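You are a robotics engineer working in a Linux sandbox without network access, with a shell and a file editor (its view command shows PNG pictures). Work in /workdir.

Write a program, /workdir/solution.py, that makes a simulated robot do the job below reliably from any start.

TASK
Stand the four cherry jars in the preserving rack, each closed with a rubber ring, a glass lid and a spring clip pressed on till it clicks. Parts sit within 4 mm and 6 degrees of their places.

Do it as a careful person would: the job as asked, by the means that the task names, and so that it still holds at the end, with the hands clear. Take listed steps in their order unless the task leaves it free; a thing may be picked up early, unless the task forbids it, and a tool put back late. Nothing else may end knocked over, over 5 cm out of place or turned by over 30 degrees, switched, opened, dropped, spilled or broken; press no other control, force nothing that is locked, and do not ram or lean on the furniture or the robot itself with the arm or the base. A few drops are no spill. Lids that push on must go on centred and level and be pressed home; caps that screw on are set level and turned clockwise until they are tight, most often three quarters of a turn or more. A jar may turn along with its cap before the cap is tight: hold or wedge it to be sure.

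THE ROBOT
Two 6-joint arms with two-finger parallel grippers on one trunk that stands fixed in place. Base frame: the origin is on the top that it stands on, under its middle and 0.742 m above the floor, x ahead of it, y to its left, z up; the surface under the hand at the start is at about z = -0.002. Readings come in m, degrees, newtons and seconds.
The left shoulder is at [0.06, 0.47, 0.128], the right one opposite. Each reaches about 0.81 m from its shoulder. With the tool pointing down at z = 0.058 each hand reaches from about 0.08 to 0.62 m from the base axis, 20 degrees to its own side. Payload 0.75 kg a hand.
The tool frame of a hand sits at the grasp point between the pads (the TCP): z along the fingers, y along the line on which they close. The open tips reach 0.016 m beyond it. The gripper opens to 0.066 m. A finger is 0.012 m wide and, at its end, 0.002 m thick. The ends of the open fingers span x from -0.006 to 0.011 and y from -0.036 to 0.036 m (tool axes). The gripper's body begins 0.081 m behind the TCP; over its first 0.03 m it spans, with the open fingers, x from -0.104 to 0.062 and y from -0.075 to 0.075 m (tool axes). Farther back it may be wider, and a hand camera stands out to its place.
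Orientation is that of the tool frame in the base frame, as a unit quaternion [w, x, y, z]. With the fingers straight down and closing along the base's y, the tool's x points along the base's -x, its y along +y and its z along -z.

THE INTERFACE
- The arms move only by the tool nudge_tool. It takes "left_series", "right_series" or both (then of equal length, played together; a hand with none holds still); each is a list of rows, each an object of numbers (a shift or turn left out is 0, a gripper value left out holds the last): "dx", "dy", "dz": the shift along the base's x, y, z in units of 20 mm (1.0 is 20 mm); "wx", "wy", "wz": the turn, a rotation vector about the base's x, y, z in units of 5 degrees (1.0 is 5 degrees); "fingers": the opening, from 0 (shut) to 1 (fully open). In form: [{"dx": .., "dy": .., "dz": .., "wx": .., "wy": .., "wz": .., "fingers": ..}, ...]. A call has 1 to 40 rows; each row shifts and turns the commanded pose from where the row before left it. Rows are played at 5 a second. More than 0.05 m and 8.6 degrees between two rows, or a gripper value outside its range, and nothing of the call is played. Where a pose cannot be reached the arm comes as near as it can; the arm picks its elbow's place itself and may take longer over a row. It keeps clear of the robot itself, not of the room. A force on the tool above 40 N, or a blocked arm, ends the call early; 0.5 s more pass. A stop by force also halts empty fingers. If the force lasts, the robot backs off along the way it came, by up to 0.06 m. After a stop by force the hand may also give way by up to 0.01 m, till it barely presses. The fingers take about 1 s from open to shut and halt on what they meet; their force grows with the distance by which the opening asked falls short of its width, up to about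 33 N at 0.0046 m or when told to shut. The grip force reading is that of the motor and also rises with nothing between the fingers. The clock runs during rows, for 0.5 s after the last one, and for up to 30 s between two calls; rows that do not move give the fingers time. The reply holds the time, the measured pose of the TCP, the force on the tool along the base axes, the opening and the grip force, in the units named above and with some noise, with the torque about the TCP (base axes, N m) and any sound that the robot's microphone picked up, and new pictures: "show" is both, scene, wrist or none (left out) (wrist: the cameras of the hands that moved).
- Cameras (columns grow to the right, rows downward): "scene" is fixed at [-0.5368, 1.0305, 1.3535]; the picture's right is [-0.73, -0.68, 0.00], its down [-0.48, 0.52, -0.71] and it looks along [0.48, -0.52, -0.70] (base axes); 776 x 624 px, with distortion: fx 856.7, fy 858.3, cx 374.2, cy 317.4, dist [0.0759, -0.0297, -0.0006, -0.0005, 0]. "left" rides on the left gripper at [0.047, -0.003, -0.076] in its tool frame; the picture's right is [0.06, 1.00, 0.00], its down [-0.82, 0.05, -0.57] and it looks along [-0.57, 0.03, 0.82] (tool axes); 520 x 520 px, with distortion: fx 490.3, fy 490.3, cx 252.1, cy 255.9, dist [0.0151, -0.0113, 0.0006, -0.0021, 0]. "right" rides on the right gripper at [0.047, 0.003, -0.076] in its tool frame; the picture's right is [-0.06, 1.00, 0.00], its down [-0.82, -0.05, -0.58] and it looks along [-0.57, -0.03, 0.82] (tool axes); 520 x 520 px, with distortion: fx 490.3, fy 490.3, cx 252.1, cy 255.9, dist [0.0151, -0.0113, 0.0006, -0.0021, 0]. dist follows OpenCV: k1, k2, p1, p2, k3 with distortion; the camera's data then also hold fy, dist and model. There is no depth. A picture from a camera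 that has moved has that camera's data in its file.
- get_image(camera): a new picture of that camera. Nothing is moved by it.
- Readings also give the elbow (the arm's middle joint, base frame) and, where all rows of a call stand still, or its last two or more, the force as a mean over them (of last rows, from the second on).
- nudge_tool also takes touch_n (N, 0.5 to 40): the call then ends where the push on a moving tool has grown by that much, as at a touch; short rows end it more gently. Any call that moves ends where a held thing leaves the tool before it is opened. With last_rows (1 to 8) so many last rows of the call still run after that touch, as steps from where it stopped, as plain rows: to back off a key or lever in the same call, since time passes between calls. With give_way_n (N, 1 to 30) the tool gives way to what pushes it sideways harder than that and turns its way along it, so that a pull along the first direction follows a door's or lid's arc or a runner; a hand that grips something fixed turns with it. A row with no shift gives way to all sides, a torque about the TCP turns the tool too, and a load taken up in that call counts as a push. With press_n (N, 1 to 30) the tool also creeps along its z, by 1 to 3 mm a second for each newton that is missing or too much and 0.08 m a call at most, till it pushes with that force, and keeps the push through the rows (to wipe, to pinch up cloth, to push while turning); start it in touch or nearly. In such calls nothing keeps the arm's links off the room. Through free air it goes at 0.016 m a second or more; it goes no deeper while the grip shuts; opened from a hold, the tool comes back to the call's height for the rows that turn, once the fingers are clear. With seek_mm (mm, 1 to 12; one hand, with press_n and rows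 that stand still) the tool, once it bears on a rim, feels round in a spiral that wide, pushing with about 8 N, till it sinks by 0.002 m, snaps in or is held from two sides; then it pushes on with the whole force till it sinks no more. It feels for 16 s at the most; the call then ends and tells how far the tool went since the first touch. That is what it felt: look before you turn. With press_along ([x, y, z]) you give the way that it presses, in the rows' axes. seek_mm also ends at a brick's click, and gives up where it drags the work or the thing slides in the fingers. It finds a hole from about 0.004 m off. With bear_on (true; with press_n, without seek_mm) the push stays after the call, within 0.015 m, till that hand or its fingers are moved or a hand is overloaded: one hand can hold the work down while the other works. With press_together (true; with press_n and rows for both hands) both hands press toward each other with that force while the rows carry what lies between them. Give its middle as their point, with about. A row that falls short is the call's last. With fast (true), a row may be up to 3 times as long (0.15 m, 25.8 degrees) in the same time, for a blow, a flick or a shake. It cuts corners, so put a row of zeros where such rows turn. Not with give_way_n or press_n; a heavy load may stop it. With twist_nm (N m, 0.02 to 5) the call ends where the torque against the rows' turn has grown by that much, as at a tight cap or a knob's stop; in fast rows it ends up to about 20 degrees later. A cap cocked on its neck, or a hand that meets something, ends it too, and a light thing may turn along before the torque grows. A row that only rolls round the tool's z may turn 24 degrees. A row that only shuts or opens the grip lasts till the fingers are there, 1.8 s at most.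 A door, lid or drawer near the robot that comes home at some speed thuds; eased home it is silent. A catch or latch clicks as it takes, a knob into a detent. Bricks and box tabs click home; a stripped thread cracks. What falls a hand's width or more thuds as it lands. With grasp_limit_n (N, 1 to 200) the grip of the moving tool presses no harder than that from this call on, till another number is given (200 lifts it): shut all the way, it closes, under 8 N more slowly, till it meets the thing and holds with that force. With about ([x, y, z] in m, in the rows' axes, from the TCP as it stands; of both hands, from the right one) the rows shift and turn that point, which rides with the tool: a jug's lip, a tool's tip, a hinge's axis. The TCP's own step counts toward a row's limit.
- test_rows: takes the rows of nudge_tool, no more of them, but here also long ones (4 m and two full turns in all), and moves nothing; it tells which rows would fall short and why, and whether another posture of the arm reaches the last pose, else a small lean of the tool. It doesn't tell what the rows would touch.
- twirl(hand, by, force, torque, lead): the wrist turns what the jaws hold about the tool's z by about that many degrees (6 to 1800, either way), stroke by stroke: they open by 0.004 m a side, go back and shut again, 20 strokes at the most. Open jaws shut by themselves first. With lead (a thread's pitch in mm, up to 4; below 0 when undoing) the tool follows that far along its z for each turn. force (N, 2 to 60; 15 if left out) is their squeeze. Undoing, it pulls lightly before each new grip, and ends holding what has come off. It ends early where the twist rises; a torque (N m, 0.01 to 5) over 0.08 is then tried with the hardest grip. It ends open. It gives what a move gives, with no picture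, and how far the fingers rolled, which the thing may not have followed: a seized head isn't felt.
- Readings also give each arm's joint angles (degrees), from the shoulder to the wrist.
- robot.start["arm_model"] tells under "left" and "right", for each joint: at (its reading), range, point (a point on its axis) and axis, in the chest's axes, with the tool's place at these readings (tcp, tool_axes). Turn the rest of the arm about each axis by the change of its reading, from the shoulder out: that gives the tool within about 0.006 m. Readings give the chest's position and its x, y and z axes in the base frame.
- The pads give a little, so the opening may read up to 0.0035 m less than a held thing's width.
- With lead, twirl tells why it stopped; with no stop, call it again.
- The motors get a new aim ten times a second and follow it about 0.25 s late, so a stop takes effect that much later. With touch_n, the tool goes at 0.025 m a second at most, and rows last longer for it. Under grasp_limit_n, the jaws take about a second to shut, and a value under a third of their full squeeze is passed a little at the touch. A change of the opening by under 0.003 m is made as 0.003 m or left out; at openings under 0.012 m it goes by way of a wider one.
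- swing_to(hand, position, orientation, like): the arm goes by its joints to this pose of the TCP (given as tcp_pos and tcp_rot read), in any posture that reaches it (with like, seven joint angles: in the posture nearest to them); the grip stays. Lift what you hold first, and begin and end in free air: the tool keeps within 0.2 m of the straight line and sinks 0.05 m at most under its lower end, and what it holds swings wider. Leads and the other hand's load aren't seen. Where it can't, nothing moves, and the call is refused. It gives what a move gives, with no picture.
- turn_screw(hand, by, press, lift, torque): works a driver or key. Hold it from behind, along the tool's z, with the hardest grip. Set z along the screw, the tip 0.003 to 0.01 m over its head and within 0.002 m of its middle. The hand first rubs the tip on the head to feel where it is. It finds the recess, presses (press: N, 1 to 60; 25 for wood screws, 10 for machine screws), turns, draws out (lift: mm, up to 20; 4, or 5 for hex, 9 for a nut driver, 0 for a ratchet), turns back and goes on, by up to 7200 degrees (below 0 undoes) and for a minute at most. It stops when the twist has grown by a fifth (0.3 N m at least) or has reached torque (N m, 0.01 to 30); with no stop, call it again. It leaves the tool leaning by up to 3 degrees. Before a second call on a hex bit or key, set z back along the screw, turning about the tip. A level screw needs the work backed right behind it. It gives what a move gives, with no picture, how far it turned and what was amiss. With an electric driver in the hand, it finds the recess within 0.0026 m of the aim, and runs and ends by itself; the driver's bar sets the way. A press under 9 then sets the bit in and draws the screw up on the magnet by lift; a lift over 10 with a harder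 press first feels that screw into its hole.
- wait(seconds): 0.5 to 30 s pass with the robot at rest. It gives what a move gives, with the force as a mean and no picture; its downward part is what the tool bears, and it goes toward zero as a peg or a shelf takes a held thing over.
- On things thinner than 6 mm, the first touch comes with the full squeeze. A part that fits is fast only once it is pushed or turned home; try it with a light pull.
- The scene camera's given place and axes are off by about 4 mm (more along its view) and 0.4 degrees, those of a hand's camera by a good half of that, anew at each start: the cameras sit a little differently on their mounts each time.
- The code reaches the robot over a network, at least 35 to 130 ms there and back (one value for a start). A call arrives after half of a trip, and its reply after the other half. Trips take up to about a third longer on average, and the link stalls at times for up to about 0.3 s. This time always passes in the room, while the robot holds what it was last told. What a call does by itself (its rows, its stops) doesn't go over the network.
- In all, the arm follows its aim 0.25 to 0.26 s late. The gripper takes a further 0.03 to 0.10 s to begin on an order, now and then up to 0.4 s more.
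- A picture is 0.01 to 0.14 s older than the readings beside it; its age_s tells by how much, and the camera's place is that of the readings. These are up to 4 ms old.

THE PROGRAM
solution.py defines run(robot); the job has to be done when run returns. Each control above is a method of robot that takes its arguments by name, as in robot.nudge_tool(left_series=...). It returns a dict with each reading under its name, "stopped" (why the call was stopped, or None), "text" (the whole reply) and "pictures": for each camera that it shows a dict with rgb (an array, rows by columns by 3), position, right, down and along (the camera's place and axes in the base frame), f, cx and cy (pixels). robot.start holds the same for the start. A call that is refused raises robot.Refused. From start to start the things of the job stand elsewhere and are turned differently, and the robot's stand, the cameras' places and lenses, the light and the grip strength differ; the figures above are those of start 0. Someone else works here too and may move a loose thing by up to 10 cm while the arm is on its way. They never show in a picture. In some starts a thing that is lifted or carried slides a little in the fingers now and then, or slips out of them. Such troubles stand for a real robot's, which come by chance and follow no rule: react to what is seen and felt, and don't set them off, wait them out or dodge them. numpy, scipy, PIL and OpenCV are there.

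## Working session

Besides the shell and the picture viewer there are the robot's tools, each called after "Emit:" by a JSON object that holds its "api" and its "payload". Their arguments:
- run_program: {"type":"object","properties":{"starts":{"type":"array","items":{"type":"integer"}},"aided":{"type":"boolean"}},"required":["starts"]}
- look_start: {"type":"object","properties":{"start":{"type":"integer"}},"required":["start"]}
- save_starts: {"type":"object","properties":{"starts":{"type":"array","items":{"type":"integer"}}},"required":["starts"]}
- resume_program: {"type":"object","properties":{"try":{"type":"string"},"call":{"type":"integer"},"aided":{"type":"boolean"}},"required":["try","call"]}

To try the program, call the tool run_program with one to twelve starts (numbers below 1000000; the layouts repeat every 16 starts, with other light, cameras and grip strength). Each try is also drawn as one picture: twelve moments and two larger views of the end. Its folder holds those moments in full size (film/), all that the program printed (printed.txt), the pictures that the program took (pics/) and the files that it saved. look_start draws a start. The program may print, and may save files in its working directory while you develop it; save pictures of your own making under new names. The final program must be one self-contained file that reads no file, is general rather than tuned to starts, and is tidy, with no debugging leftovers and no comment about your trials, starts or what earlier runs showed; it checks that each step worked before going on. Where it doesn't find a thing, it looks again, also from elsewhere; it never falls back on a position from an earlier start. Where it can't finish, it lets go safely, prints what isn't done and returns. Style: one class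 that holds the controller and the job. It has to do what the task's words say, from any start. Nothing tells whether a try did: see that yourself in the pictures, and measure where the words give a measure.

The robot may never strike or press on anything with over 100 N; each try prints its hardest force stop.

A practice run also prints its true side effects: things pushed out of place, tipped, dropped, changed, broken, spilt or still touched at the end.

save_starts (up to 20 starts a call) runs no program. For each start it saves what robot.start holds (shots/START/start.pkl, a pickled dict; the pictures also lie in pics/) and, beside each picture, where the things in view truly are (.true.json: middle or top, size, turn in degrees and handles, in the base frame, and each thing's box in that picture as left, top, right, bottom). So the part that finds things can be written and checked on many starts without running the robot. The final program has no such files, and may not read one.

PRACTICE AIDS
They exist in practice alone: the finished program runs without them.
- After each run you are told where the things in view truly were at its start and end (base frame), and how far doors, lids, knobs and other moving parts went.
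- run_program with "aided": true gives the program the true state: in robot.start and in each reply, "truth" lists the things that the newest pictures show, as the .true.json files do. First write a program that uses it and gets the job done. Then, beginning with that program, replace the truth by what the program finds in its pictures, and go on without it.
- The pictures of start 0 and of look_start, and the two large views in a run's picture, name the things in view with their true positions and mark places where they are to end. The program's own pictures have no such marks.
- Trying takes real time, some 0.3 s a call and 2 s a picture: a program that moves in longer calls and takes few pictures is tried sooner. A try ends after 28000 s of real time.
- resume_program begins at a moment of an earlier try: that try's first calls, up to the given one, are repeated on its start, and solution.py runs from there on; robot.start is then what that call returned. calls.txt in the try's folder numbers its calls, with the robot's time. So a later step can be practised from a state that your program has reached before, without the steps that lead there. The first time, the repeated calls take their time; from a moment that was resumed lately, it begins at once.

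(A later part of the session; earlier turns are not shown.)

```bash
cd /workdir && sed -n 420,960p solution.py
```

```text
    points, tangents, skins, rims = [], [], [], []
    for start, run, face in zip(line, runs, faces):
        count = int(round(length(run) / 0.003))
        for step, side, skin in product(range(count), (1, -1), (1, -1)):
            points.append(start + run * (step + 0.5) / count + side * across + skin * face * thickness / 2000)
            tangents.append(unit(run))
            skins.append(skin * face)
            rims.append(side * across)
    for corner, share in product((0, 1, 2, 3, -4, -3, -2, -1), np.linspace(-0.7, 0.7, 4)):
        face = faces[corner] * np.sign(faces[corner] @ line[corner])
        points.append(line[corner] + share * across + face * thickness / 2000)
        tangents.append(unit(across))
        skins.append(face)
        rims.append(-face if corner in (0, -1) else UP)
    points, tangents, skins, rims = map(np.array, (points, tangents, skins, rims))

    def outline(eye):
        sight = eye - points
        share = ((line[:-1] * faces).sum(1) - points @ faces.T) / (sight @ faces.T + 1e-12)
        hits = points[:, None] + share[..., None] * sight[:, None] - line[:-1]
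        along = (hits * runs).sum(2) / (runs ** 2).sum(1)
        hidden = ((share > 0) & (abs(along - 0.5) < 0.5) & (abs(hits[..., 1]) < across[1])).any(1)
        shows = ~hidden & (((sight * skins).sum(1) > 0) | ((sight * rims).sum(1) > 0))
        return points[shows], tangents[shows]

    return outline


def match_outline(outline, view, frame):
    """For the outline's points in view: pixels off the nearest edge, across it and in all, and
    how the first changes as the part shifts (per mm) and turns (per degree) in the base axes."""
    points, tangents = outline(apply(inverse(frame), view.pose[:3, 3]))
    points, tangents = apply(frame, points), tangents @ frame[:3, :3].T
    pixels = project(view, points)
    shows = sample(view.free, pixels) > 0
    points, tangents, pixels = points[shows], tangents[shows], pixels[shows]
    sight = points - view.pose[:3, 3]
    planes = np.cross(sight, tangents)
    normals = planes @ view.pose[:3, :2]
    slopes = planes * (view.lens[0, 0] / (length(normals) * (sight @ view.pose[:3, 2]) + 1e-12))[:, None]
    normals = unit(normals)
    distances, nearest = view.tree.query(edge_keys(pixels, normals), distance_upper_bound=30)
    offsets = ((np.vstack([view.edges, (0, 0)])[nearest] - pixels) * normals).sum(1)
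    return offsets, distances, np.hstack([slopes / 1000, np.radians(np.cross(points - frame[:3, 3], slopes))])


def fit_outline(outline, views, frame, spread, start=None, reaches=(8, 6, 4, 3, 2, 2, 1.5, 1.5, 1, 1)):
    """The pose near `frame` at which the outline lies on edges, and the share of it that does.

    `spread` tells how far it may be from `frame`, in mm along and degrees about the base axes.
    The share is low where the edges met all run one way.
    """
    found, stiffness = frame if start is None else start, 10 / np.square(spread)
    for reach in reaches:
        offsets, distances, slopes = map(np.concatenate, zip(*(match_outline(outline, view, found)
                                                               for view in views)))
        pull = slopes.T / (1 + (distances / reach) ** 2) ** 2
        astray = difference(frame, found)
        step = np.linalg.solve(pull @ slopes + np.diag(stiffness * reach), pull @ offsets - stiffness * reach * astray)
        found = moved(found, step)
    facing = unit(slopes[:, :2])
    met, whole = (np.linalg.det(facing.T * weights @ facing) for weights in (np.exp(-(distances / 1.6) ** 2), 1))
    return found, np.sqrt(abs(met) / max(whole, (15 * len(views)) ** 2))


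def refine(outline, views, frame, spread, tries=24):
    """Like fit_outline, but the best of many fits from jolted poses."""
    best = fit_outline(outline, views, frame, spread)
    for jolt in CHANCE.normal(0, 0.5, (tries, 6)) * spread:
        start = moved(best[0], jolt)
        best = max(best, fit_outline(outline, views, frame, spread, start), key=itemgetter(1))
    return best


def joined_shape(pieces):
    """The outline of several shapes, each given with its pose in the whole."""
    def outline(eye):
        found = [(frame, *shape(apply(inverse(frame), eye))) for shape, frame in pieces]
        return (np.vstack([apply(frame, points) for frame, points, _ in found]),
                np.vstack([tangents @ frame[:3, :3].T for frame, _, tangents in found]))

    return outline


def card_outline(_eye):
    """The foot and the sides of the leaning instruction card."""
    across, slope, share = np.array([0, 1, 0]), np.array([0.5, 0, 0.866]), np.linspace(0, 1, 30)[:, None]
    points = [(share - 0.5) * 0.42 * across] + [share * 0.16 * slope + side * across for side in (0.21, -0.21)]
    return np.vstack(points), np.repeat([across, slope, slope], len(share), axis=0)


DIRECTIONS = 12
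RED, ORANGE, GREEN, FREE = range(DIRECTIONS, DIRECTIONS + 4)


def direction(normals):
    return np.arctan2(normals[:, 1], normals[:, 0]) / np.pi * DIRECTIONS


def evidence(view, longest):
    """Half-size maps of how near an edge of each direction lies, of the tints and of the free part.

    Straight edges that would be over `longest` metres long on the table are left out.
    """
    if longest not in view.maps:
        free = view.free[::2, ::2]
        blank = np.ones((DIRECTIONS, *free.shape), np.uint8)
        column, row = (view.edges.T / 2 + 0.5).astype(int)
        for rounding in (np.floor, np.ceil):
            blank[rounding(direction(view.normals)).astype(int) % DIRECTIONS, row, column] = 0
        lines = cv2.HoughLinesP(1 - blank.min(0), 1, np.pi / 360, 30, maxLineGap=2,
                                minLineLength=longest * view.lens[0, 0] / view.pose[2, 3] / 2)
        for x0, y0, x1, y1 in [] if lines is None else lines[:, 0].tolist():
            for plane in direction(np.array([[y1 - y0, x0 - x1]])).round().astype(int) + (-1, 0, 1):
                cv2.line(blank[plane % DIRECTIONS], (x0, y0), (x1, y1), 1, 2)
        slack = np.clip(0.8 / view.pose[2, 3], 2.2, 5)
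        near = np.exp(-(np.array([cv2.distanceTransform(plane, cv2.DIST_L2, 3) for plane in blank]) / slack) ** 2)
        near -= 0.8 * cv2.blur(near.mean(0), (7, 7))
        red, green, blue = np.log(cv2.blur(view.rgb, (3, 3))[::2, ::2] + 6.0).transpose(2, 0, 1)
        tints = [(red - green > 0.6) & (green - blue < 0.3 * (red - green)),
                 (red - green > 0.38) & (green - blue > 0.15) & (red > 4.5),
                 (2 * green - red - blue > 0.1) & (red - blue < 0.32)]
        view.maps[longest] = np.float32([*near, *tints, free]) * free
    return view.maps[longest]


def tally(kind, view, frame, shifts):
    """For each shift of a pose: edge evidence, outline points in view, tinted points, those in view."""
    maps = evidence(view, kind.longest)
    points, tangents = kind.outline(apply(inverse(frame), view.pose[:3, 3]))
    points = apply(frame, np.vstack([points, kind.tinted])) - view.pose[:3, 3]
    count = len(tangents)
    normals = np.cross(points[:count], tangents @ frame[:3, :3].T) @ view.pose[:3, :2]
    planes = np.r_[direction(normals).round() % DIRECTIONS, [kind.tint] * len(kind.tinted)].astype(int)
    lens = view.lens @ view.pose[:3, :3].T
    seen = np.float32(lens @ points.T)[:, :, None] + np.float32(lens @ shifts.T)[:, None]
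    column, row = (seen[:2] / np.maximum(2 * seen[2], 1e-3) + 0.5).astype(np.int32)
    cells = row.clip(0, maps.shape[1] - 1) * maps.shape[2] + column.clip(0, maps.shape[2] - 1)
    found, free = maps.take(cells + planes[:, None] * maps[0].size), maps[FREE].take(cells)
    return np.array([found[:count].sum(0), free[:count].sum(0), found[count:].sum(0), free[count:].sum(0)])


def is_screened(point, eye, jars):
    """Whether another jar, given by its middle, stands between a point and the eye."""
    distances = length(np.linspace(point, eye, 30)[:, None] - jars)
    return ((distances[0] > 0.048) & (distances < 0.036)).any()


def in_sight(views, frame, radius=0.02):
    """The views that show most of a place from near enough."""
    points = frame[:3, 3] + radius * np.vstack([np.eye(3), -np.eye(3)])
    return [view for view in views if length((view.pose - frame)[:3, 3]) < 0.56
            and sample(view.free, project(view, points)).sum() >= 4
            and not is_screened(frame[:3, 3], view.pose[:3, 3], view.jars)]


def likeness(kind, views, frame, shifts=np.zeros((1, 3))):
    """How well edges and tint suit a part at each shift of a pose."""
    edges, count, tinted, patches = sum(tally(kind, view, frame, shifts) for view in views)
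    return edges / (count + 25) * np.minimum(0.15 + 1.7 * (tinted + 0.01) / (patches + 0.01), 1)


def candidates(kind, views, places):
    """Rough poses of a kind of part within 4 cm of places on the table, likeliest first."""
    shifts, found = level_grid((0, 0, 0), 0.04, 0.004).reshape(-1, 3) + (0.002, 0.002, 0), []
    for place in places:
        seeing = in_sight(views, pose(place + 0.015 * UP))
        for stance in stances(kind.rests, kind.step) if seeing else ():
            scores = likeness(kind, seeing, pose(place) @ stance, shifts)
            for _ in range(2):
                best = scores.argmax()
                found.append((scores[best], pose(place + shifts[best]) @ stance))
                scores[length(shifts - shifts[best]) < 0.03] = 0
    return sorted(found, key=itemgetter(0), reverse=True)


# ---------------------------------------------------------------- room round the gripper

PAD = np.array([0.0038, 0.0, 0.016])
CAMERA_AT = np.array([0.047, 0.0, -0.076])
OPEN = 0.066
BOARD = 0.008
BACK = pose((0, 0, -0.04))
GRIPPER = np.vstack([box_points((-30, 30), (-75, 75), (-81, -81), step=10),
                     box_points((-30, 30), (-75, 75), (-105, -105), step=30),
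                     box_points((41, 63), (-11, 11), (-94, -72), step=11),
                     box_points((-116, -50), (-23, 23), (-92, -92), step=12),
                     box_points((-116, -50), (-23, 23), (-138, -115), step=23),
                     box_points((-38, 22), (-30, 30), (-230, -120), step=30)])


def finger_points(gap):
    depth = np.arange(0, 0.09, 0.011)[:, None]
    inner = [PAD + (x, gap / 2, 0) + depth * (slope, 0, -1) for x, slope in ((-0.005, -0.33), (0.005, 0.21))]
    points = np.vstack(inner + [PAD + (0, gap / 2 + 0.002, 0) + depth * (slope, 0.31, -1) for slope in (-0.2, 0.1)])
    return np.vstack([points, points * (1, -1, 1)])


def clearance(points, posts, card):
    """The least distance from points to upright cylinders (x, y, radius, top) and to the card."""
    aside = length(points[:, None, :2] - posts[:, :2]) - posts[:, 2]
    behind, across, height = apply(inverse(card), points).T
    from_card = np.max([0.5 * height - 0.87 * behind, abs(across) - 0.215, height - 0.265], axis=0)
    return min(np.maximum(aside, points[:, 2:] - posts[:, 3]).min(), from_card.min())


def own_room(arm, tool, points):
    """The least distance from points on the tool to the arm's own foot and upper arm."""
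    upper, _, _, tool = link_frames(arm, readings_for(arm, tool))
    points = apply(tool, points)
    foot, limb = abs(points - arm.shoulder + (0.06, 0, 0.128)) - (0.147, 0.077, 0.077), apply(inverse(upper), points)
    return min(length(foot.clip(0)).min() - 0.018, length(limb - limb[:, 2:].clip(0, 0.3) * UP).min() - 0.05)


def viewpoint(target, distance, yaw, lean=0.0, roll=0.0):
    """A tool pose whose camera has `target` a little above the middle of its picture."""
    tool = downward((0, 0, 0), yaw, lean) @ turned(x=roll)
    return pose(target - apply(tool, CAMERA_AT + distance * unit([-0.45, 0, 0.89]))) @ tool


def raised(frame, height):
    return pose(height * UP) @ frame


def aloft(arm, tool, level):
    """A tool pose lifted to a level; it leans outward where the elbow would have to stretch."""
    tool = raised(tool, max(level - tool[2, 3], 0))
    upper, fore, hand = arm.links
    reach = tool[:3, 3] - arm.shoulder
    cosine = (reach @ reach + hand ** 2 - (0.965 * (upper + fore)) ** 2) / (2 * hand * length(reach))
    excess = max(angle(tool[:3, 2], reach) - np.degrees(np.arccos(np.clip(cosine, -1, 1))), 0)
    return moved(tool, np.r_[0, 0, 0, excess * unit(np.cross(tool[:3, 2], reach))])


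def nearest_joints(arm, tool):
    """Joint readings that come near a pose while keeping off joint ends and straight limbs."""
    low, high = (arm.limits + (3, -3)).T
    low[4], joints = 12, readings_for(arm, tool)
    fold = max(arm.crank + 14 - joints[2], 0) * np.array([0, -0.5, 1, 0, -0.5, 0])
    return np.clip(joints + fold, low, high)


def bearing(arm, point):
    return np.degrees(np.arctan2(*(point - arm.shoulder)[1::-1]))


def straight_path(arm, start, goal, step=0.03):
    count = int(max(length((goal - start)[:3, 3]) / step, length(turn_between(start, goal)) / 7)) + 1
    return [nearest_joints(arm, blend(start, goal, (k + 1) / count)) for k in range(count)]


def joint_path(first, last):
    """Joint readings from first to last, three to a row."""
    return list(np.linspace(first, last, 3 * int(max(abs(last - first) / (4, 4, 6, 8, 8, 8)) + 1) + 1))


# ---------------------------------------------------------------- the parts (measures in mm)

def circle(radius, height, count=12):
    return np.array([apply(turned(z=360 * k / count), (radius, 0, height)) for k in range(count)]) / 1000


def stances(rests, step):
    """Poses on a level top; a rest is the middle's height, the roll and the span of distinct yaws."""
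    return [pose((0, 0, height / 1000), (0, 0, yaw)) @ turned(x=roll)
            for height, roll, span in rests for yaw in np.arange(0, max(span, 1), step) - span / 2]


def grips(point, depth, leans, width, force, opening=66, shut=0, yaw=0, cost=0.0, seats=True):
    """Holds on a part that is `width` wide at `point`, which lies `depth` behind the fingertips."""
    return [Record(pose=downward(np.array(point) / 1000, yaw, lean) @ pose(depth / 1000 * UP - PAD),
                   width=width / 1000, opening=opening / 1000, shut=shut / 1000, force=force, cost=cost, seats=seats)
            for lean in leans]


def any_way_round(step):
    return [turned(z=yaw) for yaw in range(0, 360, step)]


# A kind of part has:
#   for seeing: its outline, points that show its tint, the longest straight edge to heed (m), the least score;
#   for keeping clear: points of its hull, the radius of its core, posts (x, y, z, radius) that cover it;
#   ways to lie: rests, tilts (leaning on something), lays (for setting it down), and the turns that change nothing;
#   for seating: the heights of its middle over the plate (seat), of the approach (hover) and of the release (drop),
#   and the lowest that the fingertips may go over its middle (ledge).
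JAR = Record(
    name="jar", tint=RED, tinted=np.vstack([circle(12, -15, 6), circle(12, 0, 6)]), longest=0.085, least=0.05,
    outline=round_shape(36.5, [(29, 64, 1, 1), (29, 58, 1, -1), (26.4, 52, 0, 0), (26.4, 58, 1, -1),
                               (25.4, 4.4, 1, -1), (24.5, 0, 0, -1), (18.5, 73, 0, 1)], [(25.4, 6, 26.4, 50)]),
    hull=np.vstack([circle(26, -36.5), circle(26, -5), circle(29, 27), circle(20, 36.5)]),
    core=21, posts=[(0, 0, -16, 29), (0, 0, 16, 30)],
    rests=[(36.5, 0, 0), (27, 86, 360)], step=12, turns=any_way_round(15),
    grips=(grips((0, 0, 3), 5, range(-60, 91, 10), 52, 200)
           + grips((0, 0, 24.5), 7, range(-60, 91, 15), 56, 200, cost=3)),
    tilts=[(37, 30, 360), (37, 60, 360)], lays=[(36.5, 0, 0), (27, 86, 360)], seat=36.5, hover=22, ledge=-20, drop=0)
RING = Record(
    name="ring", tint=ORANGE, tinted=circle(25.3, 1.2), longest=0.085, least=0.25,
    outline=round_shape(1.2, [(28.5, 2.4, 1, 1), (22, 2.4, -1, 1), (28.5, 0, 1, -1), (22, 0, -1, -1)]),
    hull=np.vstack([circle(28.5, -1.2), circle(28.5, 1.2)]),
    core=28, posts=[(0, 0, 0, 29)], rests=[(1.2, 0, 0)], step=12, turns=any_way_round(8),
    # A squeezed ring binds on its peg, so it comes off lying loose on the pads' upper edges.
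    grips=(grips((0, 0, 0), 15.2, (0,), 55, 200, shut=55, cost=4)
           + grips((0, 25.2, 0), 1.2, range(-24, 25, 8), 6, 15, opening=20)),
    tilts=[(6, 20, 360)], lays=[(1.2, 0, 0)], seat=65.2, hover=16, ledge=-0.7, drop=10)
LID = Record(
    name="lid", tint=GREEN, tinted=circle(14, 5), longest=0.085, least=0.2,
    outline=round_shape(6, [(29, 10.8, 1, 1), (28, 12, 1, 1), (29, 0, 1, -1), (22.3, 1, -1, -1),
                            (22.3, 6.6, -1, -1)], [(29, 1, 29, 10)]),
    hull=np.vstack([circle(29, -6), circle(29, 6)]),
    core=29, posts=[(0, 0, 0, 29)], rests=[(6, 0, 0), (6, 180, 0), (29, 90, 360)], step=12, turns=any_way_round(15),
    grips=(grips((0, 0, 1.5), 5, range(-32, 41, 8), 57, 15)
           + grips((0, 0, -1.5), 4, (142, 148, 180, 204), 57, 15, seats=False)),
    tilts=[(10, 20, 360)], lays=[(6, 0, 0), (6, 180, 0), (29, 90, 360)], seat=72.4, hover=13, ledge=-6, drop=0)
CLIP = Record(
    name="clip", tint=FREE, tinted=np.zeros((1, 3)), longest=0.085, least=0.15,
    outline=strip_shape([(7, 10.7), (17.4, 13.3), (28.1, 13.3), (30.8, 9.8), (30.7, -8.7), (33.2, -13.6)], 14.2, 1.4),
    hull=box_points((-33, 33), (-7, 7), (-14, 14), step=28),
    core=7, posts=[(x, 0, 2, 17) for x in (-22, 0, 22)], rests=[(14, 0, 180), (7, 90, 360), (14, 180, 180)], step=12,
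    turns=any_way_round(180), tilts=[(12, 45, 360), (12, 135, 360)], lays=[(14, 0, 180), (7, 90, 360), (15.1, 11, 360)],
    grips=(grips((0, 0, 10.7), 3.5, range(-40, 41, 10), 13, 20, opening=26)
           + [grip for x in (22, -22) for grip in grips((x, 0, 13.3), 2.8, (-20, 0, 20), 13, 20, opening=26, cost=5)]
           + grips((31, 0, -3), 5, (160, 180, 200), 13, 20, opening=30, seats=False)
           + [grip for leg in (30.7, -30.7) for grip in
              grips((leg, -4, -3), 3.5, (66, 68, 80, 90), 2.5, 20, opening=14, yaw=90, seats=False)
              + grips((leg, -4, 2), 4, (-126, -122, -90), 2.5, 20, opening=14, yaw=-90, seats=False)]),
    seat=69.9, hover=28, ledge=10.5, drop=0)
KINDS = (JAR, RING, LID, CLIP)
STAND = Record(hull=RING.hull, posts=[(0, 0, 0, 21), (20, 0, 0, 16), (-20, 0, 0, 16)], height=0.025)
CARD = Record(outline=card_outline, tint=FREE, tinted=np.zeros((1, 3)), longest=9, rests=[(0, 0, 36)], step=1.5)
PLATE = round_shape(0, [(97, 0, 1, 1), (97, 0, 1, 1), (10.3, 104.5, 1, 1), (11, 95, 1, -1)])
COLLAR = round_shape(0, [(30.4, 16, 1, 1), (28.6, 16, -1, 1), (27, 0, -1, -1), (30, 0, 1, -1)])


def top_of(part):
    return apply(part.pose, part.kind.hull)[:, 2].max()


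def posts_for(part):
    return [(*apply(part.pose, post[:3])[:2], post[3], top_of(part)) for post in np.array(part.kind.posts) / 1000]


def measure(kind, views, frame, spread, tries=0):
    """How plainly a part shows near a pose, and its exact pose."""
    frame, share = refine(kind.outline, views, frame, spread, tries)
    return share * likeness(kind, views, frame)[0], frame


def find_parts(kind, views, places, most, is_vacant):
    """Scores and poses of up to `most` and a few more parts of a kind near these places, best first."""
    tried, kept = [], []
    if kind.name == RING.name:
        places = [place + height * UP for place in places for height in (0, STAND.height - BOARD / 2)]
    for _, frame in candidates(kind, views, places):
        if len(tried) < 12 * most and sum(apart(frame, other) < 0.04 for other in tried) < 4 and is_vacant(frame):
            tried.append(frame)
    found = [measure(kind, in_sight(views, frame), frame, (15, 15, 6, 8, 8, 15))
             for frame in tried if in_sight(views, frame)]
    for score, frame in sorted(found, key=itemgetter(0), reverse=True):
        if is_vacant(frame) and all(apart(frame, other) > 0.035 for _, other in kept):
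            kept.append((score, frame))
    return kept


def is_seated(part, seat):
    turn = min(length(turn_between(seat @ way, part.pose)) for way in part.kind.turns) if part.kind is CLIP else 0
    askew = max(turn, angle(part.pose[:3, 2], UP))
    return apart(part.pose, seat) < 0.005 and abs(part.pose - seat)[2, 3] < 0.0025 and askew < 4.5


# ---------------------------------------------------------------- the controller and the job

GROUND_STEP = 0.004
GROUND = level_grid((0.3, 0, 0), 0.7, GROUND_STEP)
CALIBRATION_VIEWS = ((0.36, 0, 0, 0), (0.30, 40, 0, 0), (0.34, 75, 0, 20), (0.30, 40, -15, 25), (0.22, 0, 0, 0),
                     (0.42, 0, 20, 0), (0.34, 0, 5, -30), (0.30, -45, -10, -25), (0.36, -70, -5, -10),
                     (0.34, -20, 10, 25))
SURVEY_VIEWS = [(0.36, turn) for turn in (-82, -58, -34, -10, 14)] + [(0.15, turn) for turn in (20, -15, -50, -85)]
RACK_PLACES = np.array(list(product((-0.04, 0.04), (-0.04, 0.04), (0.016, 0.062, 0.075))))
SLIP_SPREAD = (5, 0.5, 5, 1, 10, 1)
DETOUR = 12


class Preserver:
    """Controls both arms and does the job. A step that goes wrong raises RuntimeError."""

    def __init__(self, robot):
        self.robot = robot
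        self.state = dict(robot.start)
        chest = np.array(self.state["chest position"])
        self.arms = {hand: make_arm(self.state["arm_model"][hand], chest) for hand in HANDS}
        for hand, arm in self.arms.items():
            arm.command, arm.synced = self.read_tool(hand), False
            arm.sense, arm.trim, arm.load = np.zeros(6), np.zeros(6), 0.0
            arm.part, arm.parked = None, False
        # Until they are measured, the rack is sought straight ahead and the space behind it is kept clear.
        self.rack = pose((0.35, 0.0, 0.004))
        self.card = pose((0.47, 0.0, -0.004))
        self.wood = np.zeros(GROUND.shape[:2])
        self.parts, self.stands, self.mirages = [], [], []
        self.stacks = [Record(collar=pose((x, y, 0)), parts=[], clicked=False, failures=0, fumbles=0)
                       for x, y in product((COLLAR_OFFSET, -COLLAR_OFFSET), repeat=2)]
        self.surveys, self.astray, self.inspector, self.heard = 0, True, None, False

    # ------------------------------------------------------------ readings

    def read_tool(self, hand):
        w, x, y, z = self.state[hand + "_tcp_rot"]
        return pose(self.state[hand + "_tcp_pos"], Rotation.from_quat([x, y, z, w]).as_matrix())

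    def joints(self, hand):
        return joints_for(self.arms[hand], self.read_tool(hand))

    def tool(self, hand):
        return true_tool(self.arms[hand], self.joints(hand))

    def gap(self, hand):
        return self.state[hand + "_finger_gap"]

    def pushes(self, hand):
        return length(np.multiply(self.state[hand + "_contact_force"], (0.6, 0.6, 1))) > 9

    def look(self, hand):
        view = make_view(self.robot.get_image(camera=hand)["pictures"][hand])
        view.reported, view.joints = view.pose, self.joints(hand)
        view.pose = true_camera(self.arms[hand], view.joints, view.pose)
        view.hand, view.tool, view.gap, view.jars = hand, self.tool(hand), self.gap(hand), self.racked_jars()
        find_edges(view)
        if not self.arms[hand].part:
            votes = wood_votes(view, GROUND + self.rack[2, 3] * UP)
            self.wood += 0.4 * (votes - abs(votes) * self.wood)
        return view

    # ------------------------------------------------------------ what is in the way

    def table(self):
        return self.rack[2, 3] - BOARD

    def level(self, points):
        """The height of the table, the board or the rack's plate under these points."""
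        on_board = sample(self.wood, (points - GROUND[0, 0])[..., :2] / GROUND_STEP) > 0
        return self.table() + BOARD * (on_board | (length((points - self.rack[:3, 3])[..., :2]) < 0.098))

    def racked_jars(self):
        return np.array([stack.parts[0].pose[:3, 3] for stack in self.stacks if stack.parts]).reshape(-1, 3)

    def dip(self, tool, gap):
        """How deep the fingers would reach into the table or a board."""
        tips = apply(tool, finger_points(gap))
        return (self.level(tips) - tips[:, 2]).max()

    def posts(self, *spared):
        """All that stands on the table as upright cylinders, but for the parts at the spared poses."""
        trunk, knob = (0, 0, 0.06, 1), (*self.rack[:2, 3], 0.014, self.table() + 0.115)
        collars = [(*(self.rack @ stack.collar)[:2, 3], 0.033, self.table() + 0.024) for stack in self.stacks]
        standing = [part for part in self.parts if all(part is not arm.part for arm in self.arms.values())
                    and all(apart(part.pose, frame) > 0.02 for frame in spared)]
        return np.vstack([trunk, knob, collars, *map(posts_for, standing + self.stands)])

    def supports(self, part):
        """The tops of what a part lies on as cylinders, shrunk so that the fingers may touch them."""
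        under = [other for other in self.parts if other is not part and apart(other.pose, part.pose) < 0.02]
        return [(*other.pose[:2, 3], other.kind.core / 1000 - 0.003, top_of(other) - 0.003) for other in under]

    def room(self, hand, tool, gap, posts, carried=()):
        """The distance that the gripper and the points that it carries keep from everything."""
        body = np.vstack([GRIPPER, *carried])
        whole = np.vstack([body, finger_points(gap)])
        return min(clearance(apply(tool, whole), posts, self.card), own_room(self.arms[hand], tool, whole),
                   apply(tool, body)[:, 2].min() - self.table() - BOARD)

    def strain(self, hand, tools, gap, posts):
        """A cost for how near these tool poses come to joint ends and to things; infinite if too near."""
        play = min(joint_room(self.arms[hand], tool) for tool in tools)
        if play < 2 or SIDE[hand] * (tools[0] - self.rack)[1, 3] < -0.14:
            return np.inf
        room = min(self.room(hand, tool, gap, posts) for tool in tools)
        return np.inf if room < 0.002 else (max(12 - play, 0) / 5) ** 2 + (max(0.018 - room, 0) / 0.006) ** 2

    def spots(self, near):
        """Free, even places on which to set a part down."""
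        points = GROUND.copy()
        points[..., 2] = self.level(GROUND)
        margin = ndimage.distance_transform_edt(self.wood > 0) + ndimage.distance_transform_edt(self.wood < 0)
        between_arms = (abs(GROUND[..., :2] - (0.22, 0)) < (0.12, 0.3)).all(2)
        on_board = (self.wood > 0) & (abs(GROUND[..., :2] - (0.35, 0)) < (0.2, 0.5)).all(2)
        off_rack = length(points - self.rack[:3, 3]) > 0.145
        points = points[(margin * GROUND_STEP > 0.045) & (between_arms | on_board) & off_rack][::7]
        posts, spots = self.posts(near), []
        for middle, count in ((near, 5), (pose((0.2, 0, 0)), 8)):
            for point in points[np.argsort(length(points - middle[:3, 3]))]:
                alone = len(spots) < count and all(length(point - spot) > 0.085 for spot in spots)
                if alone and clearance(point[None], posts, self.card) > 0.05:
                    spots.append(point)
        return spots

    # ------------------------------------------------------------ motion

    def send(self, hand, commands):
        """Plays commanded poses as rows."""
        arm, rows = self.arms[hand], []
        for command in commands:
            shift, turn = (command - arm.command)[:3, 3], turn_between(arm.command, command)
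            count = int(max(length(shift) / 0.045, length(turn) / 8.3)) + 1
            steps = np.r_[shift / 0.02, turn / 5] / count
            rows += [dict(zip(("dx", "dy", "dz", "wx", "wy", "wz"), steps.tolist()))] * count
            arm.command, arm.parked = command, False
        for first in range(0, len(rows), 40):
            self.play(hand, rows[first:first + 40])

    def play(self, hand, rows, **options):
        self.state = self.robot.nudge_tool(**{hand + "_series": rows}, **options)
        self.heard |= "snap" in self.state["text"] or "click" in self.state["text"]
        if self.state["stopped"] or "out of reach" in self.state["text"]:
            for either, arm in self.arms.items():
                arm.command, arm.synced = self.read_tool(either), False
            raise RuntimeError(self.state["stopped"] or "a pose was out of reach")

    def follow(self, hand, path):
        """Moves through joint readings, leading each joint by its sag and friction."""
        arm, last, commands = self.arms[hand], self.joints(hand), []
        for joints in path:
            sense = np.clip(arm.sense + (joints - last) / 0.03, -1, 1)
            if not commands and np.abs(sense - arm.sense)[1:3].max() > 1:
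                commands.append(lead_pose(arm, last + arm.trim, sense, arm.load))
            commands.append(lead_pose(arm, joints + arm.trim, sense, arm.load))
            arm.sense, last = sense, joints
        self.send(hand, commands)

    def line(self, hand, goal, step=0.008):
        self.follow(hand, straight_path(self.arms[hand], self.tool(hand), goal, step))

    def settle(self, hand, goal, tolerance=0.001):
        """Trims the command until the tool rests at `goal` or bears on something."""
        arm = self.arms[hand]
        for _ in range(4):
            miss = (self.tool(hand) - goal)[:3, 3]
            if length(miss * (1, 1, 0.5)) < tolerance or self.pushes(hand) and miss[2] > -0.001:
                break
            arm.trim += 0.5 * np.clip(nearest_joints(arm, goal) - self.joints(hand), -1, 1)
            self.line(hand, goal)
```

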